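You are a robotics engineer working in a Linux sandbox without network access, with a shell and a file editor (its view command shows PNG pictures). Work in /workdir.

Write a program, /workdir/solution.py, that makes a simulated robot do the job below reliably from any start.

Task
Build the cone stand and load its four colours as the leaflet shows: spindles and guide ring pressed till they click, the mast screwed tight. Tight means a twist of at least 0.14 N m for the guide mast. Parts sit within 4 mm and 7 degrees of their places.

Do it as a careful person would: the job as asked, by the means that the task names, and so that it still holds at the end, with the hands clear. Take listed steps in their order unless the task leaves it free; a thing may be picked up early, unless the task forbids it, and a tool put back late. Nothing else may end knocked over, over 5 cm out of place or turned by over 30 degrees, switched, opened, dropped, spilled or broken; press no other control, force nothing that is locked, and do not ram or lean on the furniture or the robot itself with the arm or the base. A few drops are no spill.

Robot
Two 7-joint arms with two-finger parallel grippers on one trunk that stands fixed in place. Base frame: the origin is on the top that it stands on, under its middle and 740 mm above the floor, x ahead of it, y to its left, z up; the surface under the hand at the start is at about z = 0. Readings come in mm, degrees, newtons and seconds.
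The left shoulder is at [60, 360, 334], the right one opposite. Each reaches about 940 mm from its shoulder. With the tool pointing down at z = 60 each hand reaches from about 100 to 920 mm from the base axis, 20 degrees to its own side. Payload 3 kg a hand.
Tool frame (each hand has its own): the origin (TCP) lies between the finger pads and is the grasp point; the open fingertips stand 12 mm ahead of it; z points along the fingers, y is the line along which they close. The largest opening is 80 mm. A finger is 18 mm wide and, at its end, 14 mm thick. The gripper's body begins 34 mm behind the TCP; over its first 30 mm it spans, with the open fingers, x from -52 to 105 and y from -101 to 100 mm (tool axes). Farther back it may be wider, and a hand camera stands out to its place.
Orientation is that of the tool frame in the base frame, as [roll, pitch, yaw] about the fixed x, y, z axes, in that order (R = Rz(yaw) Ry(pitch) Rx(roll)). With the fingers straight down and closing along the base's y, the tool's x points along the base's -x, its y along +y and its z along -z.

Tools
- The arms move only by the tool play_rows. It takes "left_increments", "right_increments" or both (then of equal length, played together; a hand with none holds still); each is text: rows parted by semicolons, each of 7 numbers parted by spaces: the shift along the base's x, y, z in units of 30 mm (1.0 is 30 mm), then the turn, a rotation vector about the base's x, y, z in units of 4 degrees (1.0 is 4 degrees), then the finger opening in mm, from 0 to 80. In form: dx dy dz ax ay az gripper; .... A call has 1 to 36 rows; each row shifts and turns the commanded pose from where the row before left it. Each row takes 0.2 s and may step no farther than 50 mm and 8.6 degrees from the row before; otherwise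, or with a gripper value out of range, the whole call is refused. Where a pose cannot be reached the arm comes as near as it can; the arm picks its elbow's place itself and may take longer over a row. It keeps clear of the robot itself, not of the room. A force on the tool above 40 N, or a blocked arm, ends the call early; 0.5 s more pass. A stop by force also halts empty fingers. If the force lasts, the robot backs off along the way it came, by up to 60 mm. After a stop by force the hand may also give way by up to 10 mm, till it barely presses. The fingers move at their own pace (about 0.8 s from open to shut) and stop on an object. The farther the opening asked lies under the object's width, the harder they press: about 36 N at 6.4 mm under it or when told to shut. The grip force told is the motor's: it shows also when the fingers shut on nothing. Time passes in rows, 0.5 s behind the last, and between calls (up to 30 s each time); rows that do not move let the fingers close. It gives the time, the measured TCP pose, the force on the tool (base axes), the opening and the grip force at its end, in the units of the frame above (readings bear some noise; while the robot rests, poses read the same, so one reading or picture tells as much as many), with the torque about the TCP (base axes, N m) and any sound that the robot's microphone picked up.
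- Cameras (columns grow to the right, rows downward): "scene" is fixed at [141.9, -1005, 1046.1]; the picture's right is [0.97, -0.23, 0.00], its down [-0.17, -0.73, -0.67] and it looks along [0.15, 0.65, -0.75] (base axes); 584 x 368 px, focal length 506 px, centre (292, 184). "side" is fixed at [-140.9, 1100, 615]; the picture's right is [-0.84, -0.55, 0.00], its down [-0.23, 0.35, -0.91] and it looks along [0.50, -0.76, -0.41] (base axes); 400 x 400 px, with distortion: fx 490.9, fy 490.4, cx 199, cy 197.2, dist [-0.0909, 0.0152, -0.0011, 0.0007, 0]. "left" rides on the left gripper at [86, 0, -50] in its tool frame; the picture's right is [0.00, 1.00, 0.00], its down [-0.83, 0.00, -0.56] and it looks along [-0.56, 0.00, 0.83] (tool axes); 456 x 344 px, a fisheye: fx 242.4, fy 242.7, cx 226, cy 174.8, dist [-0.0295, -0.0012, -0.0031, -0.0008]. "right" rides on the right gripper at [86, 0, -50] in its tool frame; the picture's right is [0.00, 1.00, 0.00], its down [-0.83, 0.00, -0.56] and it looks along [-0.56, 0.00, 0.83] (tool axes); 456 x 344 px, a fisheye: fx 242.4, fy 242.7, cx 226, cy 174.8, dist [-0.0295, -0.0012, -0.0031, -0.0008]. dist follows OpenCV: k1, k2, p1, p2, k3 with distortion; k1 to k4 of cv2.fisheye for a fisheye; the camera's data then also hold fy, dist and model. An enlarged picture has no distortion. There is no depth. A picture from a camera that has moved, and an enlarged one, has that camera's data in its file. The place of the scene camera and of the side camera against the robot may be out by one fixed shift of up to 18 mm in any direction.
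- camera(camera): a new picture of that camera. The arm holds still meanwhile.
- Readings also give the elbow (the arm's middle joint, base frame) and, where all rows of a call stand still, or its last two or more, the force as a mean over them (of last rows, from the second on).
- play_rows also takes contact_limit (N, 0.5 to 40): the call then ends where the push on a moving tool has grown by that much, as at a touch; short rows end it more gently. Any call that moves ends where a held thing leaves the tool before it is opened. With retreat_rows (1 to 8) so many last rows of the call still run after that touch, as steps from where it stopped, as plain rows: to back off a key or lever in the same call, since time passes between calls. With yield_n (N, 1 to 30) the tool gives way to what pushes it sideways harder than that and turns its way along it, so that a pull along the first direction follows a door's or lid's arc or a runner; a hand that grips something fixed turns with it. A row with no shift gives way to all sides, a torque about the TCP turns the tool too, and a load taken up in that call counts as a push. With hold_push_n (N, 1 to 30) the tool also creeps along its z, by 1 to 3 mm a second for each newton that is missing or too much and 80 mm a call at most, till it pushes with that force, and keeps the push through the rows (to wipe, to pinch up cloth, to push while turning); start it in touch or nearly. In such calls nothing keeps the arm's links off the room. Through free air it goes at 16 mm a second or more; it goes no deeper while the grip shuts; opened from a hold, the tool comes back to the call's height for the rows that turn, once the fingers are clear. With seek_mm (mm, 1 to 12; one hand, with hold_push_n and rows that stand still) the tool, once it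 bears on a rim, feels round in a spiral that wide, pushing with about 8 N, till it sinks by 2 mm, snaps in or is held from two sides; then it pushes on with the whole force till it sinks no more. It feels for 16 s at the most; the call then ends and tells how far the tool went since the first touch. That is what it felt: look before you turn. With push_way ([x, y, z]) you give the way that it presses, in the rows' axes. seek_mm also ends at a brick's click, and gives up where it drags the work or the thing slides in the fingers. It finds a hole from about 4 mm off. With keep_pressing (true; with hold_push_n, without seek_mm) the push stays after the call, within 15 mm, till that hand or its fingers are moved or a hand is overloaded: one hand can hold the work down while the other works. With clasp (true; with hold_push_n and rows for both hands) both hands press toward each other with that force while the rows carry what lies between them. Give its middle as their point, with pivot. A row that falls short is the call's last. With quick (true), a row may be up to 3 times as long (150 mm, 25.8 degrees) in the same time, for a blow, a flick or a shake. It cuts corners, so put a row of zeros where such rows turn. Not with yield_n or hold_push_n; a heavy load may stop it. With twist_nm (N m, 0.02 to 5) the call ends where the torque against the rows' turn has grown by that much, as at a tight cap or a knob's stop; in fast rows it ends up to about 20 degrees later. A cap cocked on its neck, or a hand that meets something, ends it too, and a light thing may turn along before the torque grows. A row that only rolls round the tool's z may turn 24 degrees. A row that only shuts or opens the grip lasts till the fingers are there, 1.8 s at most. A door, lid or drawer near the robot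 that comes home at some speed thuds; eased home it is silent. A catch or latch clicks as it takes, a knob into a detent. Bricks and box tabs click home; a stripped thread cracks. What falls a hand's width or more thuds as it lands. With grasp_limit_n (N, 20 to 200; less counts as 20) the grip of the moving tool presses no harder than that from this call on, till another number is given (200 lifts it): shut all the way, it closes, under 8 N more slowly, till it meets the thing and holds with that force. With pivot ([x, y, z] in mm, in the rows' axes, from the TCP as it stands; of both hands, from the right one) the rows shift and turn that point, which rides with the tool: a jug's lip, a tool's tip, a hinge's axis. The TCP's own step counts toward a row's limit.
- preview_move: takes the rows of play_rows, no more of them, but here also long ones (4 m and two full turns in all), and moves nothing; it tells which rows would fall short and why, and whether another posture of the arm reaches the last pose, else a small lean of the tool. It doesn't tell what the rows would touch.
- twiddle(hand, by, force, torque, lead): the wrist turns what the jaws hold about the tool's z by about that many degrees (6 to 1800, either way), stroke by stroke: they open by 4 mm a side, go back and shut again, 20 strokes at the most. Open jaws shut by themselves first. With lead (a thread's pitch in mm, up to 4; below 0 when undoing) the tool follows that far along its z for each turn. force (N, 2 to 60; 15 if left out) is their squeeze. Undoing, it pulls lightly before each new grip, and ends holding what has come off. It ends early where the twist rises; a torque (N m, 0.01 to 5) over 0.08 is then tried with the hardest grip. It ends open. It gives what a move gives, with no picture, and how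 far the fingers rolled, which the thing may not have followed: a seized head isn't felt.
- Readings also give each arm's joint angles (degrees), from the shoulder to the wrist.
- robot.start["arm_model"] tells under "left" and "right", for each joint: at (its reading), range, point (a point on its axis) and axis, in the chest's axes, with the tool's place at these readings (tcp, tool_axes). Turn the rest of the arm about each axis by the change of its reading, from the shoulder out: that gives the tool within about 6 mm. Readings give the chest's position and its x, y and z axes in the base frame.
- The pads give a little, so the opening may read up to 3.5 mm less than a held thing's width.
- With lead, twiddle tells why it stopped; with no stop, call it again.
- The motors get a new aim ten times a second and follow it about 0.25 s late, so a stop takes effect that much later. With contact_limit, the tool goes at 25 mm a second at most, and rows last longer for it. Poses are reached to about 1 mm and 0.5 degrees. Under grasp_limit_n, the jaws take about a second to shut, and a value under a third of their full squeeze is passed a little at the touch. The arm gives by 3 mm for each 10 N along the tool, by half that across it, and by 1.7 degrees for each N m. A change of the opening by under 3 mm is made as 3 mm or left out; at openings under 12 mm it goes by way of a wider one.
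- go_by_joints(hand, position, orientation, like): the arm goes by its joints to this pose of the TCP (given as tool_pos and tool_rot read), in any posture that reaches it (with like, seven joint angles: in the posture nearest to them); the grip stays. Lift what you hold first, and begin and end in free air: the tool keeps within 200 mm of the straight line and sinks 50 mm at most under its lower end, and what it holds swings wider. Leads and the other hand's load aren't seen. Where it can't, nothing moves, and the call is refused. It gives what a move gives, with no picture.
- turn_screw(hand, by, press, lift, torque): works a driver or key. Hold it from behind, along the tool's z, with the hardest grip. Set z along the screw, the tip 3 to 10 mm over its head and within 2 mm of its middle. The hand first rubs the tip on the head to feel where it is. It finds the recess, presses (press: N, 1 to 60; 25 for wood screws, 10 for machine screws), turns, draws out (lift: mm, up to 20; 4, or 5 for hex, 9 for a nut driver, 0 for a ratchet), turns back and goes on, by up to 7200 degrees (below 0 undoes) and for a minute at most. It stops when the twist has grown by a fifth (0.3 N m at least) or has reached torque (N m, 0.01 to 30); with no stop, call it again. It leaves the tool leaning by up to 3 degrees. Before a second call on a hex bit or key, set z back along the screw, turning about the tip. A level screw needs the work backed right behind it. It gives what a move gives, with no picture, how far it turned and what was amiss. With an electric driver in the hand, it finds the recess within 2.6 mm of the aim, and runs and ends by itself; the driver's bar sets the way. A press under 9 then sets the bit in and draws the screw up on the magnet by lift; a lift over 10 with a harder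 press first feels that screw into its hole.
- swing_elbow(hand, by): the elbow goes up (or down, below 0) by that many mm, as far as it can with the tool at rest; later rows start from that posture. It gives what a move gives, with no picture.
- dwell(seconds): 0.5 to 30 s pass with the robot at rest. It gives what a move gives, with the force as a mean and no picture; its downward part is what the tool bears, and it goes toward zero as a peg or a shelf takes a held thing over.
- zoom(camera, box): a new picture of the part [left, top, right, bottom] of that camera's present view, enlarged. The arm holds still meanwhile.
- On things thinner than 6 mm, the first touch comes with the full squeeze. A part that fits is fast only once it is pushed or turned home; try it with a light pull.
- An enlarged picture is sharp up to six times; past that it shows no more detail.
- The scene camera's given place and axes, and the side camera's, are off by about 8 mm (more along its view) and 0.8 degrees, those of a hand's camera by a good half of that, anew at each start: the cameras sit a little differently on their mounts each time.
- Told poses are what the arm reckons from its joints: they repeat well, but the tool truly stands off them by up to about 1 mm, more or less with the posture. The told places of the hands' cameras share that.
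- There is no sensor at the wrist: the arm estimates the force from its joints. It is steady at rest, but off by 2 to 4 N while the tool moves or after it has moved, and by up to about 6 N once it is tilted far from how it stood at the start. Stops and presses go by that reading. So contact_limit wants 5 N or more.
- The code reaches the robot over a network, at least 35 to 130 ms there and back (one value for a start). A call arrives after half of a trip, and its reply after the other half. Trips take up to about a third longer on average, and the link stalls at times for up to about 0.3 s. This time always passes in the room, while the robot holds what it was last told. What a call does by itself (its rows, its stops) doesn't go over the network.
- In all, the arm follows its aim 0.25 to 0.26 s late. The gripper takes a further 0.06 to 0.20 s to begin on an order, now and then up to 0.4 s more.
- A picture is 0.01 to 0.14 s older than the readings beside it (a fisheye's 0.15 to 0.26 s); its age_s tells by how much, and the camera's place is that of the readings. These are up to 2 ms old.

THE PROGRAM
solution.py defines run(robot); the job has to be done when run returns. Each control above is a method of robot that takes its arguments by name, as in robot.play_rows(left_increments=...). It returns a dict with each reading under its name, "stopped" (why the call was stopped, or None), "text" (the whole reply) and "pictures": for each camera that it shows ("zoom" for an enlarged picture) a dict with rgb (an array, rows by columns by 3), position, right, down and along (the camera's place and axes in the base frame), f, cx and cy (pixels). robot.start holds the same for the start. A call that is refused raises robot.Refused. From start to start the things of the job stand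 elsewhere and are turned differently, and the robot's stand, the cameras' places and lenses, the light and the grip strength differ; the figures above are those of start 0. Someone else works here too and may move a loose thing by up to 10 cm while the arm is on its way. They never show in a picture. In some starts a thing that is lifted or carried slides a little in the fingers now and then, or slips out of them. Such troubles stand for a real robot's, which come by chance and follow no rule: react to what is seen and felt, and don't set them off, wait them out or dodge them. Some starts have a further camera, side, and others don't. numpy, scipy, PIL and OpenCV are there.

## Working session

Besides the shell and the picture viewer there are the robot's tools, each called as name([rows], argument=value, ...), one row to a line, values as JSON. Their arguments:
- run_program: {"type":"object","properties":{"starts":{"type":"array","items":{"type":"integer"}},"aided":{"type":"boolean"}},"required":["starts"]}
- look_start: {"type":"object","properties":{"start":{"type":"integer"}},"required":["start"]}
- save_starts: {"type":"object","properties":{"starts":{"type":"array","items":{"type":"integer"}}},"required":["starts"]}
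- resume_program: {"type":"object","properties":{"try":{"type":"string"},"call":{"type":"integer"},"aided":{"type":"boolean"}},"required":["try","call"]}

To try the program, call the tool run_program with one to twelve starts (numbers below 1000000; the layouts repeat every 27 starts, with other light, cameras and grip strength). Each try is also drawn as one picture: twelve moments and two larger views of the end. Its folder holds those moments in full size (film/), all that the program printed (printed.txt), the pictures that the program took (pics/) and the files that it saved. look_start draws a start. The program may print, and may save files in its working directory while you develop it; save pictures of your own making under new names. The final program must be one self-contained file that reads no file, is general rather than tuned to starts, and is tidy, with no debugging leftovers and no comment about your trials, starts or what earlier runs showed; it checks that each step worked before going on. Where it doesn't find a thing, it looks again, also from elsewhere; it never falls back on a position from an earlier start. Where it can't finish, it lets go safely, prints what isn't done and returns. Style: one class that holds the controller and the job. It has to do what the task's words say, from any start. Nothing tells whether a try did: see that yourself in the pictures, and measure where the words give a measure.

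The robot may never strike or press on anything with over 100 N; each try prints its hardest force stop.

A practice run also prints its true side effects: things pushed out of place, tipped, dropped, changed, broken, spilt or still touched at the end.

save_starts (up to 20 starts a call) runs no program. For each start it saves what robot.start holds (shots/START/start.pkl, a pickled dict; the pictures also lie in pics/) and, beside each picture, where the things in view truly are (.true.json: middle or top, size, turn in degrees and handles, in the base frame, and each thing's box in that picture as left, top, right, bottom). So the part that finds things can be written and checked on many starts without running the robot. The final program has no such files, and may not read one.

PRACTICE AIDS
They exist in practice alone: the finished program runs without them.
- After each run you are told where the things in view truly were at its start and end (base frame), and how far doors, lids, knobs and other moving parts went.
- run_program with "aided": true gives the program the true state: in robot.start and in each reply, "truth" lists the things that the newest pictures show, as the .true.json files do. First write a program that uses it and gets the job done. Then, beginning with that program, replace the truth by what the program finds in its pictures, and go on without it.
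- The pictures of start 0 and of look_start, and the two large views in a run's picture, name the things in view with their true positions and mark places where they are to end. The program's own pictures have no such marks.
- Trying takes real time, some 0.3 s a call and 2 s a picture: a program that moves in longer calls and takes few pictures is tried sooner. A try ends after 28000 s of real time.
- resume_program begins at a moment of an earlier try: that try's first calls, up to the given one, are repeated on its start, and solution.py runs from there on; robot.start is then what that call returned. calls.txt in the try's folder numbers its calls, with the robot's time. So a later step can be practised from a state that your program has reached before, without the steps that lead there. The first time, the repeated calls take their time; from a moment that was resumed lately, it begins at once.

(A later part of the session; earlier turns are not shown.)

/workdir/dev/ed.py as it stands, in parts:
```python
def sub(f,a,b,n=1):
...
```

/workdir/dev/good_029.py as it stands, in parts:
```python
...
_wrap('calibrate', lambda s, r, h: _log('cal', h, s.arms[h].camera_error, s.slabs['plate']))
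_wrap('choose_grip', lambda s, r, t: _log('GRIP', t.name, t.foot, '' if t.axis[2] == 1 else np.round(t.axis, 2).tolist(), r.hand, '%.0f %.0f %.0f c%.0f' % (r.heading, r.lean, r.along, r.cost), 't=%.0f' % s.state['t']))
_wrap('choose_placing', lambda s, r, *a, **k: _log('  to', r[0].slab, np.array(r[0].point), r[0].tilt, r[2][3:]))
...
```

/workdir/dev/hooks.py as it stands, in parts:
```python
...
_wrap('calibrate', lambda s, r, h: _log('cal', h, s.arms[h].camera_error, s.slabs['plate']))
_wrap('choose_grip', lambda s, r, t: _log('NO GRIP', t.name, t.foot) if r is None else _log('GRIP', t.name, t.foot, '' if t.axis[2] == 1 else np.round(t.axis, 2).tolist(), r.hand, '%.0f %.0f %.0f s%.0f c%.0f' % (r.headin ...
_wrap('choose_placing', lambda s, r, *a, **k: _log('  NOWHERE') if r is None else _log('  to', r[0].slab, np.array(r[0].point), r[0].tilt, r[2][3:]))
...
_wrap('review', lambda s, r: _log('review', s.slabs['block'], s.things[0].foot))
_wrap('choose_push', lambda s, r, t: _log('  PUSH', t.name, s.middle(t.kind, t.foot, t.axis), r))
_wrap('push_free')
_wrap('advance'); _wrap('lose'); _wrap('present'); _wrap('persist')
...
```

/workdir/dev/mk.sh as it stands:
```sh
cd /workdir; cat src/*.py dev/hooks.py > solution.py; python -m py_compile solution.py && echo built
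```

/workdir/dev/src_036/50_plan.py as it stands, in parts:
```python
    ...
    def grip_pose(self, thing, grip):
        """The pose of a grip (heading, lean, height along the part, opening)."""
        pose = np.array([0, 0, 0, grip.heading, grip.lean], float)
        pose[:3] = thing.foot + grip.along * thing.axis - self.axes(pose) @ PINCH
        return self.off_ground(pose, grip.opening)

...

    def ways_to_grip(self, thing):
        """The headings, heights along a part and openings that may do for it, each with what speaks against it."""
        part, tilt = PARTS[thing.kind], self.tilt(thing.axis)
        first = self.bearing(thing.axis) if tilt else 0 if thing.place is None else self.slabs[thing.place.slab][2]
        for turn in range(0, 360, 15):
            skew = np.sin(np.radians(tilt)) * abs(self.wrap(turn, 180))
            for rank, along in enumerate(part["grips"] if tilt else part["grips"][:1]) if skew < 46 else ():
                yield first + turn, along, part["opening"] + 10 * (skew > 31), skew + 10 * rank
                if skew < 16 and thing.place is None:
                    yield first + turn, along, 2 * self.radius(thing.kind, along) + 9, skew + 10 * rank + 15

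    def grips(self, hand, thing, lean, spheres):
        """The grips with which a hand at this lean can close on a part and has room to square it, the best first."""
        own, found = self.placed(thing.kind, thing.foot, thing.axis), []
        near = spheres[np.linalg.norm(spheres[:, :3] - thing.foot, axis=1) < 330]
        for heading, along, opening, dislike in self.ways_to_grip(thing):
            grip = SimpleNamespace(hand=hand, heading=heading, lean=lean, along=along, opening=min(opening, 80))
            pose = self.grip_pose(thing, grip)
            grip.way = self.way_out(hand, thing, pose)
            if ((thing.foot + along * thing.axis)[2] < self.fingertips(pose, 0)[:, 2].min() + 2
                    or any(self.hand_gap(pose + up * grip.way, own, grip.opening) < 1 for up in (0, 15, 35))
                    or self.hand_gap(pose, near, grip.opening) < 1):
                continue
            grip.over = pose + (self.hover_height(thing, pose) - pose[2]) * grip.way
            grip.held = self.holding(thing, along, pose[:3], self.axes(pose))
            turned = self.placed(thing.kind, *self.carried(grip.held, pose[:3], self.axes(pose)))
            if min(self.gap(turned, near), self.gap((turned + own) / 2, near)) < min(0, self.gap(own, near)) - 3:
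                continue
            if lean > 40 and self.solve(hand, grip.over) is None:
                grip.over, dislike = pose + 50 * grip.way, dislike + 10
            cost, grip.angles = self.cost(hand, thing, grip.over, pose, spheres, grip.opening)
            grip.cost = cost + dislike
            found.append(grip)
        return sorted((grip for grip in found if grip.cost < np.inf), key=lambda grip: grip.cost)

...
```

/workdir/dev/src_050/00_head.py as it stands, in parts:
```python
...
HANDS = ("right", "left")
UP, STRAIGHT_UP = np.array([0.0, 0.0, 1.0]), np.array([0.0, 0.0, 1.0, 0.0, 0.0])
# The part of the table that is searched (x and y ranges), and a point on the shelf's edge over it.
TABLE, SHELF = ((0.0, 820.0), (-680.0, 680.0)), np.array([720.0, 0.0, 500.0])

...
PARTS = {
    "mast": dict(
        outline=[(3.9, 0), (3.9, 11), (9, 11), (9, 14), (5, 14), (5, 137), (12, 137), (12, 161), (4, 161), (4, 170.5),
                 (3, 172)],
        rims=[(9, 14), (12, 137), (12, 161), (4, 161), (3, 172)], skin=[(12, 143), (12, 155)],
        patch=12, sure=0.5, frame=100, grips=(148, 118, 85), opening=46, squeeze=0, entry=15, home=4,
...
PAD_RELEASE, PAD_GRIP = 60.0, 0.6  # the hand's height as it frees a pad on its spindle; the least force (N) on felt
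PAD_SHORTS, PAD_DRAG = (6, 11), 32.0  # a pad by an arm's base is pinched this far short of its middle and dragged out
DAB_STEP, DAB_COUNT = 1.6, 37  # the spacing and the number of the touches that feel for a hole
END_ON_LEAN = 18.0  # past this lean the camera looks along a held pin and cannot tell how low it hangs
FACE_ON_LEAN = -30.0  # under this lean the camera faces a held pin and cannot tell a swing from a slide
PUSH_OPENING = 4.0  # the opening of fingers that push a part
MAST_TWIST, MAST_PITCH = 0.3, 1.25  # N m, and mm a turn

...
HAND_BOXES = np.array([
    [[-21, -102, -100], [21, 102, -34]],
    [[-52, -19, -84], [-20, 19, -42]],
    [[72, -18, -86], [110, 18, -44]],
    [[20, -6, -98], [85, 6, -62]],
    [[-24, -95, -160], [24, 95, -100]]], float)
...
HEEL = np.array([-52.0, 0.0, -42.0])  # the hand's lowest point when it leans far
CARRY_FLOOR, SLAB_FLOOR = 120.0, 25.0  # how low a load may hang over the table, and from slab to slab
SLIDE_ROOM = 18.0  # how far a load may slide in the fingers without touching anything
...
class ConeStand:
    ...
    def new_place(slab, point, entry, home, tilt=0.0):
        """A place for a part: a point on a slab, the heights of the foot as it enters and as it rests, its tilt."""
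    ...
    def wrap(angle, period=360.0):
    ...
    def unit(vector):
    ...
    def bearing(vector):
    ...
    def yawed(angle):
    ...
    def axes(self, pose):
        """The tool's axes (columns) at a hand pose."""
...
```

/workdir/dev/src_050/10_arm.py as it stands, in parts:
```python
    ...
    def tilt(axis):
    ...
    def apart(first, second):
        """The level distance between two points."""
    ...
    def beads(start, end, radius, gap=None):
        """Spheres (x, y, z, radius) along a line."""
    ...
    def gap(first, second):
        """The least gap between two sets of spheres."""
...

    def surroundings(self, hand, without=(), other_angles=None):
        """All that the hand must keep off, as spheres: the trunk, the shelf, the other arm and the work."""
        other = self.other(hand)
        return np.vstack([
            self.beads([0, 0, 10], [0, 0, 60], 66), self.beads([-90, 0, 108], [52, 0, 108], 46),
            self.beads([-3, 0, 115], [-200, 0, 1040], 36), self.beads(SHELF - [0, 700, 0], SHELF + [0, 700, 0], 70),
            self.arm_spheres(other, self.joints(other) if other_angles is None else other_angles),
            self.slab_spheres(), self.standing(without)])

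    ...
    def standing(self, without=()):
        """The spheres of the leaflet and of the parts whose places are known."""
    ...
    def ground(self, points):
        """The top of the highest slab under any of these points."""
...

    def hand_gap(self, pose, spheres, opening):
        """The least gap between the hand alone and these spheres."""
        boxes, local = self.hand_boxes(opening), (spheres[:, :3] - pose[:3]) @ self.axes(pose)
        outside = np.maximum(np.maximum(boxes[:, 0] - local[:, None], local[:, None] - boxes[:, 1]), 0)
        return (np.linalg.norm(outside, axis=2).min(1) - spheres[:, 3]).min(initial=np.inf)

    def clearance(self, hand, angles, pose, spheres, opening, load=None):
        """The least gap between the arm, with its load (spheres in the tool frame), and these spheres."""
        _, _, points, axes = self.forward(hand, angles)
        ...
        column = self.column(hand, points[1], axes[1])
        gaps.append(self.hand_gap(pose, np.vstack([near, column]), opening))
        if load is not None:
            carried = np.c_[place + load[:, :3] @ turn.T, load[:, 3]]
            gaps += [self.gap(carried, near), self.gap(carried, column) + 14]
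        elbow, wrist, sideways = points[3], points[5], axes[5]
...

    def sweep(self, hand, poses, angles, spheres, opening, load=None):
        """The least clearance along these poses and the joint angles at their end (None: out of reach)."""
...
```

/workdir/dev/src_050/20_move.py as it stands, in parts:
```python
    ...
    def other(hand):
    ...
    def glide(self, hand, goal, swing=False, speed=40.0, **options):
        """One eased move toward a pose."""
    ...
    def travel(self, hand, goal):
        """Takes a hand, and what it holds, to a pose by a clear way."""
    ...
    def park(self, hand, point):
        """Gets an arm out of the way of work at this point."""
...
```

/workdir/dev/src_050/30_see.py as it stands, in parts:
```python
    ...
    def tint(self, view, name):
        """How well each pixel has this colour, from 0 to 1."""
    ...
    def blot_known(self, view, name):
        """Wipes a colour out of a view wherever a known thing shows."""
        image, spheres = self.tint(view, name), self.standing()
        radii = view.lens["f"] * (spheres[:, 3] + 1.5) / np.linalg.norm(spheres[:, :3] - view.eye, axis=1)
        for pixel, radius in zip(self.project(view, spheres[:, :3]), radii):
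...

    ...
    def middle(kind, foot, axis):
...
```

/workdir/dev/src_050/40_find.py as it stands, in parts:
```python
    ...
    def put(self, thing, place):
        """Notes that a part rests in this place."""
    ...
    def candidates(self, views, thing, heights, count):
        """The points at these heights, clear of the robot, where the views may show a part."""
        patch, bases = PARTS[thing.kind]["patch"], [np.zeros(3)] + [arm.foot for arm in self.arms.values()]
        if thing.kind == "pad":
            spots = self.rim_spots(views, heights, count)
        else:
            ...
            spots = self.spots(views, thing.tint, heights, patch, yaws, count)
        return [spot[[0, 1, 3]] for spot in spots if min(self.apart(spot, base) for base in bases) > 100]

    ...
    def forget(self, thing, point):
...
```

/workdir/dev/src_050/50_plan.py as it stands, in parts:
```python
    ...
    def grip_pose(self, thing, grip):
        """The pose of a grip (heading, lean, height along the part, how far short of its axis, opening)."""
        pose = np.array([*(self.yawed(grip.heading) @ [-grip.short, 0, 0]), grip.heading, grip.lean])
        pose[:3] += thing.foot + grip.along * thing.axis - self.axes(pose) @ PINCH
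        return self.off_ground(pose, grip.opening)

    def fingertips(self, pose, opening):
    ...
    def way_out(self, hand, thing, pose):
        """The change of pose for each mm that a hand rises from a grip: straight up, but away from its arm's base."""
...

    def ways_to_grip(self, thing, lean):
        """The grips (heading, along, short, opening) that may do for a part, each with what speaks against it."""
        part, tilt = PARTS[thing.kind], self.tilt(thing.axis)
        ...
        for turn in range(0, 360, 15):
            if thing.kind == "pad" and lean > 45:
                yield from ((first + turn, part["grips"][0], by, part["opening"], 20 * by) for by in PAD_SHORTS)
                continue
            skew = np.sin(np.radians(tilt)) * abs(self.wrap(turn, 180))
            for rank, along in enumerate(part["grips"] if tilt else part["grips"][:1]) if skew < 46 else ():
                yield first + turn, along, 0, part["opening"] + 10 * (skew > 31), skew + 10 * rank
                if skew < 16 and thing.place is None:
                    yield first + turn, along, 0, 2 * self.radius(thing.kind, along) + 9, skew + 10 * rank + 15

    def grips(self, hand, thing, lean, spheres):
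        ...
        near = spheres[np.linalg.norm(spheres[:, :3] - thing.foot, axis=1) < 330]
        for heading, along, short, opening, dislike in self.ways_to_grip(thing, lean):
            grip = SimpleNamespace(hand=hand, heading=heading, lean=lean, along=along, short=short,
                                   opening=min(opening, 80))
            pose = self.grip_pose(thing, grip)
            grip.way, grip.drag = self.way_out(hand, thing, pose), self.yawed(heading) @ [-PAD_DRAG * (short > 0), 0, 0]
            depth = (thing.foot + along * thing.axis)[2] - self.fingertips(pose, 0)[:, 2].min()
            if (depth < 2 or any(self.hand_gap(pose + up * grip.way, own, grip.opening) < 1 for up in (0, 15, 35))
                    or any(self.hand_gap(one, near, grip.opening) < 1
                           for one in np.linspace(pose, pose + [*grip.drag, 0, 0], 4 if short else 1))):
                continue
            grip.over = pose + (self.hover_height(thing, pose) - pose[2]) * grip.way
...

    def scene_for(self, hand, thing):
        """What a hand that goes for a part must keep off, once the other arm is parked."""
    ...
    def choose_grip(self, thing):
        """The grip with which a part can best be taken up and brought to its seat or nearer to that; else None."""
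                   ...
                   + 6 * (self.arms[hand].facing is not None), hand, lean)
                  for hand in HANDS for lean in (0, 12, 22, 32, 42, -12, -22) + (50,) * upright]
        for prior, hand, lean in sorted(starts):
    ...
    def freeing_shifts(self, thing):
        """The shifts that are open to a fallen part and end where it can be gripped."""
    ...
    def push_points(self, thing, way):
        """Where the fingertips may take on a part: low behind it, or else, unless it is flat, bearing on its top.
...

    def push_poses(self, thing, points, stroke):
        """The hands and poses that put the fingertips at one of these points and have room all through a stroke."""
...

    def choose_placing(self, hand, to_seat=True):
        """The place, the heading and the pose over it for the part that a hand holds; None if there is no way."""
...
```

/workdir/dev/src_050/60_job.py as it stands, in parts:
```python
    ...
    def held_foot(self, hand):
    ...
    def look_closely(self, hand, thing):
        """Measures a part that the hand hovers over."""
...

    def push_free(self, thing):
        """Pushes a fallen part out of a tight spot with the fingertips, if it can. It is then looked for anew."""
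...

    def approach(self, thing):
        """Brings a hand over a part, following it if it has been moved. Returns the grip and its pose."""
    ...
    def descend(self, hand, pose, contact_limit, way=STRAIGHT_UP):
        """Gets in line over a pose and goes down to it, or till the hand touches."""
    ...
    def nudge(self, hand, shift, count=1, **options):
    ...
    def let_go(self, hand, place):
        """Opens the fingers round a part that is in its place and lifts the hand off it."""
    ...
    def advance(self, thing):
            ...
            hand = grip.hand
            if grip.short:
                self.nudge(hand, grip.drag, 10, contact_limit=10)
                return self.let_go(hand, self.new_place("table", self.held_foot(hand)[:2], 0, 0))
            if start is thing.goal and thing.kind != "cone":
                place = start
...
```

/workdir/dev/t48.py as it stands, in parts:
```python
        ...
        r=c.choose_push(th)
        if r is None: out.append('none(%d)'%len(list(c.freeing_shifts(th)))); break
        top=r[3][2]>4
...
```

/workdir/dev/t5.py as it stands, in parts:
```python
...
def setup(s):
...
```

```bash
cd /workdir; python - <<'E'
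import sys; sys.path.insert(0,'dev')
from ed import sub
# ---- constants
sub('00_head.py','''PAD_SHORTS, PAD_DRAG = (6, 11), 32.0  # a pad by an arm's base is pinched this far short of its middle and dragged out
''','')
sub('00_head.py','''PUSH_OPENING = 4.0  # the opening of fingers that push a part
''','''PUSH_OPENING, HOOK_OPENING = 4.0, 80.0  # the opening of fingers that push a part, and with one in a pad's hole
HOOK_HEIGHT, HOOK_DABS = 5.0, (0, 2.5, -2.5, 5, -5)  # how low that finger dips, and how far aside it feels for the hole
''')
sub('00_head.py','TABLE, SHELF = ((0.0, 820.0)','TABLE, SHELF = ((-60.0, 820.0)')
sub('00_head.py','''CARRY_FLOOR, SLAB''','''BASE_LEEWAY = 14.0  # how much nearer than the hand's body its fingers and its load may come to the arm's base
CARRY_FLOOR, SLAB''')
# ---- clearance
sub('10_arm.py','''    def hand_gap(self, pose, spheres, opening):
        """The least gap between the hand alone and these spheres."""
''','''    def hand_gap(self, pose, spheres, opening, leeway=0.0):
        """The least gap between the hand alone and these spheres; the fingers may have some leeway."""
''')
sub('10_arm.py','''        return (np.linalg.norm(outside, axis=2).min(1) - spheres[:, 3]).min(initial=np.inf)
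''','''        gaps = np.linalg.norm(outside, axis=2) - spheres[:, 3:]
        gaps[:, len(HAND_BOXES):] += leeway
        return gaps.min(initial=np.inf)
''')
sub('10_arm.py','''        gaps.append(self.hand_gap(pose, np.vstack([near, column]), opening))
''','''        gaps += [self.hand_gap(pose, near, opening), self.hand_gap(pose, column, opening, BASE_LEEWAY)]
''')
sub('10_arm.py','self.gap(carried, column) + 14]','self.gap(carried, column) + BASE_LEEWAY]')
sub('10_arm.py','''    def surroundings(self, hand, without=(), other_angles=None):''','''    def trunk(self):
        return np.vstack([self.beads([0, 0, 10], [0, 0, 60], 66), self.beads([-90, 0, 108], [52, 0, 108], 46),
                          self.beads([-3, 0, 115], [-200, 0, 1040], 36)])

    def surroundings(self, hand, without=(), other_angles=None):''')
sub('10_arm.py','''            self.beads([0, 0, 10], [0, 0, 60], 66), self.beads([-90, 0, 108], [52, 0, 108], 46),
            self.beads([-3, 0, 115], [-200, 0, 1040], 36), self.beads(SHELF - [0, 700, 0], SHELF + [0, 700, 0], 70),
''','''            self.trunk(), self.beads(SHELF - [0, 700, 0], SHELF + [0, 700, 0], 70),
''')
# ---- seeing
sub('30_see.py','''        """Wipes a colour out of a view wherever a known thing shows."""
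        image, spheres = self.tint(view, name), self.standing()
''','''        """Wipes a colour out of a view wherever a known thing or the lower trunk shows."""
        trunk = self.trunk() - [0, 0, 0, 9]
        image, spheres = self.tint(view, name), np.vstack([self.standing(), trunk[trunk[:, 2] < 200]])
''')
sub('40_find.py','''        patch, bases = PARTS[thing.kind]["patch"], [np.zeros(3)] + [arm.foot for arm in self.arms.values()]
''','''        patch, bases = PARTS[thing.kind]["patch"], [(np.zeros(3), 62)] + [(arm.foot, 85) for arm in self.arms.values()]
''')
sub('40_find.py','''if min(self.apart(spot, base) for base in bases) > 100]''','''if all(self.apart(spot, base) > radius for base, radius in bases)]''')
# ---- grips without the short pinch
sub('50_plan.py','''        """The pose of a grip (heading, lean, height along the part, how far short of its axis, opening)."""
        pose = np.array([*(self.yawed(grip.heading) @ [-grip.short, 0, 0]), grip.heading, grip.lean])
        pose[:3] += thing.foot''','''        """The pose of a grip (heading, lean, height along the part, opening)."""
        pose = np.array([0, 0, 0, grip.heading, grip.lean], float)
        pose[:3] = thing.foot''')
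sub('50_plan.py','''    def ways_to_grip(self, thing, lean):
        """The grips (heading, along, short, opening)''','''    def ways_to_grip(self, thing):
        """The grips (heading, along, opening)''')
sub('50_plan.py','''            if thing.kind == "pad" and lean > 45:
                yield from ((first + turn, part["grips"][0], by, part["opening"], 20 * by) for by in PAD_SHORTS)
                continue
''','')
sub('50_plan.py','yield first + turn, along, 0, part','yield first + turn, along, part')
sub('50_plan.py','yield first + turn, along, 0, 2','yield first + turn, along, 2')
sub('50_plan.py','''        for heading, along, short, opening, dislike in self.ways_to_grip(thing, lean):
            grip = SimpleNamespace(hand=hand, heading=heading, lean=lean, along=along, short=short,
                                   opening=min(opening, 80))
            pose = self.grip_pose(thing, grip)
            grip.way, grip.drag = self.way_out(hand, thing, pose), self.yawed(heading) @ [-PAD_DRAG * (short > 0), 0, 0]
''','''        for heading, along, opening, dislike in self.ways_to_grip(thing):
            grip = SimpleNamespace(hand=hand, heading=heading, lean=lean, along=along, opening=min(opening, 80))
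            pose = self.grip_pose(thing, grip)
            grip.way = self.way_out(hand, thing, pose)
''')
sub('50_plan.py','''                    or any(self.hand_gap(one, near, grip.opening) < 1
                           for one in np.linspace(pose, pose + [*grip.drag, 0, 0], 4 if short else 1))):
''','''                    or self.hand_gap(pose, near, grip.opening) < 1):
''')
sub('50_plan.py','''(0, 12, 22, 32, 42, -12, -22) + (50,) * upright]''','''(0, 12, 22, 32, 42, -12, -22) + (50,) * (upright and thing.kind != "pad")]''')
sub('60_job.py','''            if grip.short:
                self.nudge(hand, grip.drag, 10, contact_limit=10)
                return self.let_go(hand, self.new_place("table", self.held_foot(hand)[:2], 0, 0))
''','')
# ---- pushes and hooks
s=open('src/50_plan.py').read()
a=s.index('    def push_poses('); b=s.index('    def choose_placing(')
s=s[:a]+'''    def new_push(self, hand, point, heading, lean, stroke, finger=0):
        """A stroke that begins with the lowest edge of the shut fingertips, or of one open finger, at a point."""
        opening, pose = HOOK_OPENING if finger else PUSH_OPENING, np.array([0, 0, 0, heading, lean], float)
        pose[:3] = point - self.axes(pose) @ [-9 * np.sign(lean), finger * (opening / 2 + 7), 12]
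        return SimpleNamespace(hand=hand, point=point, pose=pose, stroke=np.r_[stroke, 0, 0], opening=opening)

    def push_cost(self, thing, push, spheres):
        """What speaks against coming down to a push, making its stroke and rising from its end."""
        hand, poses = push.hand, np.linspace(push.pose, push.pose + push.stroke, 9)
        near = spheres[np.linalg.norm(spheres[:, :3] - poses[4, :3], axis=1) < 260 + np.linalg.norm(push.stroke)]
        if any(self.hand_gap(pose, near, push.opening) < 1
               or self.ground(self.fingertips(pose, push.opening)) >= push.point[2] for pose in poses):
            return np.inf
        first, last = (self.way_out(hand, thing, pose) for pose in poses[[0, -1]])
        rising = poses[-1] + np.outer((0.3, 0.6, 1), PUSH_HOVER * last)
        if self.sweep(hand, [*poses, *rising], None, spheres, push.opening)[0] < 1:
            return np.inf
        return self.cost(hand, thing, push.pose + PUSH_HOVER * first, push.pose, spheres, push.opening)[0]

    def pushes(self, thing, points, stroke):
        """The pushes with the shut fingertips at one of these points that have room and have not been tried."""
        points = [(point, marks) for point, marks in points if all(self.apart(point, at) > 7 for at in thing.pushed_at)]
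        aside = np.cross(self.unit(stroke), UP)
        turns = sorted(range(0, 360, 15), key=lambda turn: abs(self.wrap(turn, 90)))
        for lean, hand in itertools.product((0, 12, -12, 24, -24, 36, -36, 50), HANDS):
            spheres = self.scene_for(hand, thing)
            for turn, offset, (point, marks) in itertools.product(turns, (0, 3, -3, 6, -6, 9, -9), points):
                push = self.new_push(hand, point + offset * aside, self.bearing(stroke) + turn, lean, stroke)
                if self.hand_gap(push.pose, marks, push.opening) < 1 and self.push_cost(thing, push, spheres) < np.inf:
                    push.point = point
                    yield push

    def best_hook(self, pad, stroke):
        """The best way to drag a pad along a stroke with one fingertip in its hole; else None."""
        least, best = np.inf, None
        for hand in HANDS:
            spheres = self.scene_for(hand, pad)
            for heading, lean, finger in itertools.product(range(0, 360, 12), (50, 36, 24, -24), (1, -1)):
                push = self.new_push(hand, pad.foot + HOOK_HEIGHT * pad.axis, heading, lean, stroke, finger)
                cost = self.push_cost(pad, push, spheres) + abs(self.wrap(heading + 180 - self.bearing(stroke))) / 10
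                if cost < least:
                    least, best = cost, push
        return best

    def choose_push(self, thing):
        """A push or a drag that brings a fallen part all or some of the way to a grip; else None."""
        shifts = sorted(self.freeing_shifts(thing), key=np.linalg.norm)
        strokes = shifts + [45 * self.unit(shift) for shift in shifts if np.linalg.norm(shift) > 45]
        hooks = (self.best_hook(thing, stroke) for stroke in strokes if thing.kind == "pad")
        pushes = (push for side, stroke in itertools.product((0, 1), strokes)
                  for push in self.pushes(thing, self.push_points(thing, self.unit(stroke))[side], stroke))
        return next(filter(None, itertools.chain(hooks, pushes)), None)

'''+s[b:]
open('src/50_plan.py','w').write(s)
s=open('src/60_job.py').read()
a=s.index('    def push_free('); b=s.index('    def approach(')
s=s[:a]+'''    def make_push(self, thing, push):
        """Sets the fingertips to a part, feeling for the hole if one is to hook a pad, and draws them along."""
        hand, pose, hooks = push.hand, push.pose, push.opening == HOOK_OPENING
        way, expected = self.way_out(hand, thing, pose), thing.foot
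        thing.pushed_at.append(push.point)
        thing.tried.append((hand, pose))
        self.park(self.other(hand), thing.foot)
        self.arms[hand].opening = push.opening
        self.travel(hand, pose + PUSH_HOVER * way)
        if hooks:
            self.look_closely(hand, thing)
            pose = pose + [*(thing.foot - expected), 0, 0]
        for aside in HOOK_DABS if hooks else (0,):
            self.descend(hand, pose + [*(aside * self.axes(pose)[:, 1]), 0, 0], 6, way)
            left = self.pose(hand)[2] - pose[2]
            if left < 2.5:
                break
        if left < 8:
            self.nudge(hand, -np.clip(left - 1, 0, 2.5) * UP)
            self.glide(hand, self.pose(hand) + push.stroke, contact_limit=15)
            thing.foot = thing.foot + push.stroke[:3]
        self.glide(hand, self.pose(hand) + PUSH_HOVER * self.way_out(hand, thing, self.pose(hand)), speed=15.0)

    def push_free(self, thing):
        """Gets a fallen part out of a tight spot with the fingertips, if it can. It is then looked for anew."""
        fallen = thing.place is None and (self.tilt(thing.axis) > 60 or not PARTS[thing.kind]["lying"])
        push = self.choose_push(thing) if fallen else None
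        if push is not None:
            self.make_push(thing, push)
        self.forget(thing, self.middle(thing.kind, thing.foot, thing.axis))

'''+s[b:]
open('src/60_job.py','w').write(s)
sub('00_head.py','''HOOK_HEIGHT, HOOK_DABS''','''PUSH_HOVER = 110.0  # the height from which a hand comes down to a push
HOOK_HEIGHT, HOOK_DABS''')
s=open('dev/hooks.py').read()
s=s.replace("'%.0f %.0f %.0f s%.0f c%.0f' % (r.heading, r.lean, r.along, r.short, r.cost)","'%.0f %.0f %.0f c%.0f' % (r.heading, r.lean, r.along, r.cost)")
s=s.replace("s.middle(t.kind, t.foot, t.axis), r))\n_wrap('push_free')","s.middle(t.kind, t.foot, t.axis), r and (r.hand, r.pose, r.stroke[:2], r.opening)))\n_wrap('push_free')")
open('dev/hooks.py','w').write(s)
E
awk 'length>120 {print FILENAME": "$0}' src/*.py; sh dev/mk.sh
cat > dev/t53.py <<'E'
from t5 import *
import itertools
c=setup(177)
for t in c.things[:5]: c.put(t,t.goal)
th=c.things[5]; base=c.arms['left'].foot; c.arms['right'].facing=0.
for b,D in eval(sys.argv[1]):
    th.foot=base+c.yawed(b)@[D,0,0]; th.pushed_at=[]; t0=time.time(); out=[]
    for k in range(4):
        g=c.choose_grip(th)
        if g: out.append('GRIP %s %d'%(g.hand,g.lean)); break
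        p=c.choose_push(th)
        if p is None: out.append('none(%d)'%len(list(c.freeing_shifts(th)))); break
        out.append('%s o%d h%d l%d %s'%(p.hand,p.opening,c.wrap(p.pose[3]-b-180),p.pose[4],p.stroke[:2])); th.foot=th.foot+p.stroke[:3]*(1-3/np.linalg.norm(p.stroke))
    print(b,D,' | '.join(out),'%.0fs'%(time.time()-t0),flush=True)
E
cd dev; (python t53.py "[(-73,112),(-73,127),(-100,114),(-50,102)]" > /tmp/o1 2>&1 &  python t53.py "[(-20,102),(15,102),(50,102),(90,112)]" > /tmp/o2 2>&1; wait); cat /tmp/o1 /tmp/o2
```

```text
src/50_plan.py:                   for hand in HANDS for lean in (0, 12, 22, 32, 42, -12, -22) + (50,) * (upright and thing.kind != "pad")]
built
-73 112 left o80 h-23 l50 [ -0. -40.] | GRIP left 42 40s
-73 127 left o80 h-23 l50 [ -0. -30.] | GRIP left 42 18s
-100 114 none(7) 176s
-50 102 none(7) 183s
-20 102 none(7) 174s
15 102 none(6) 135s
50 102 none(7) 164s
90 112 left o80 h-30 l50 [ 0. 40.] | GRIP left 42 29s
```

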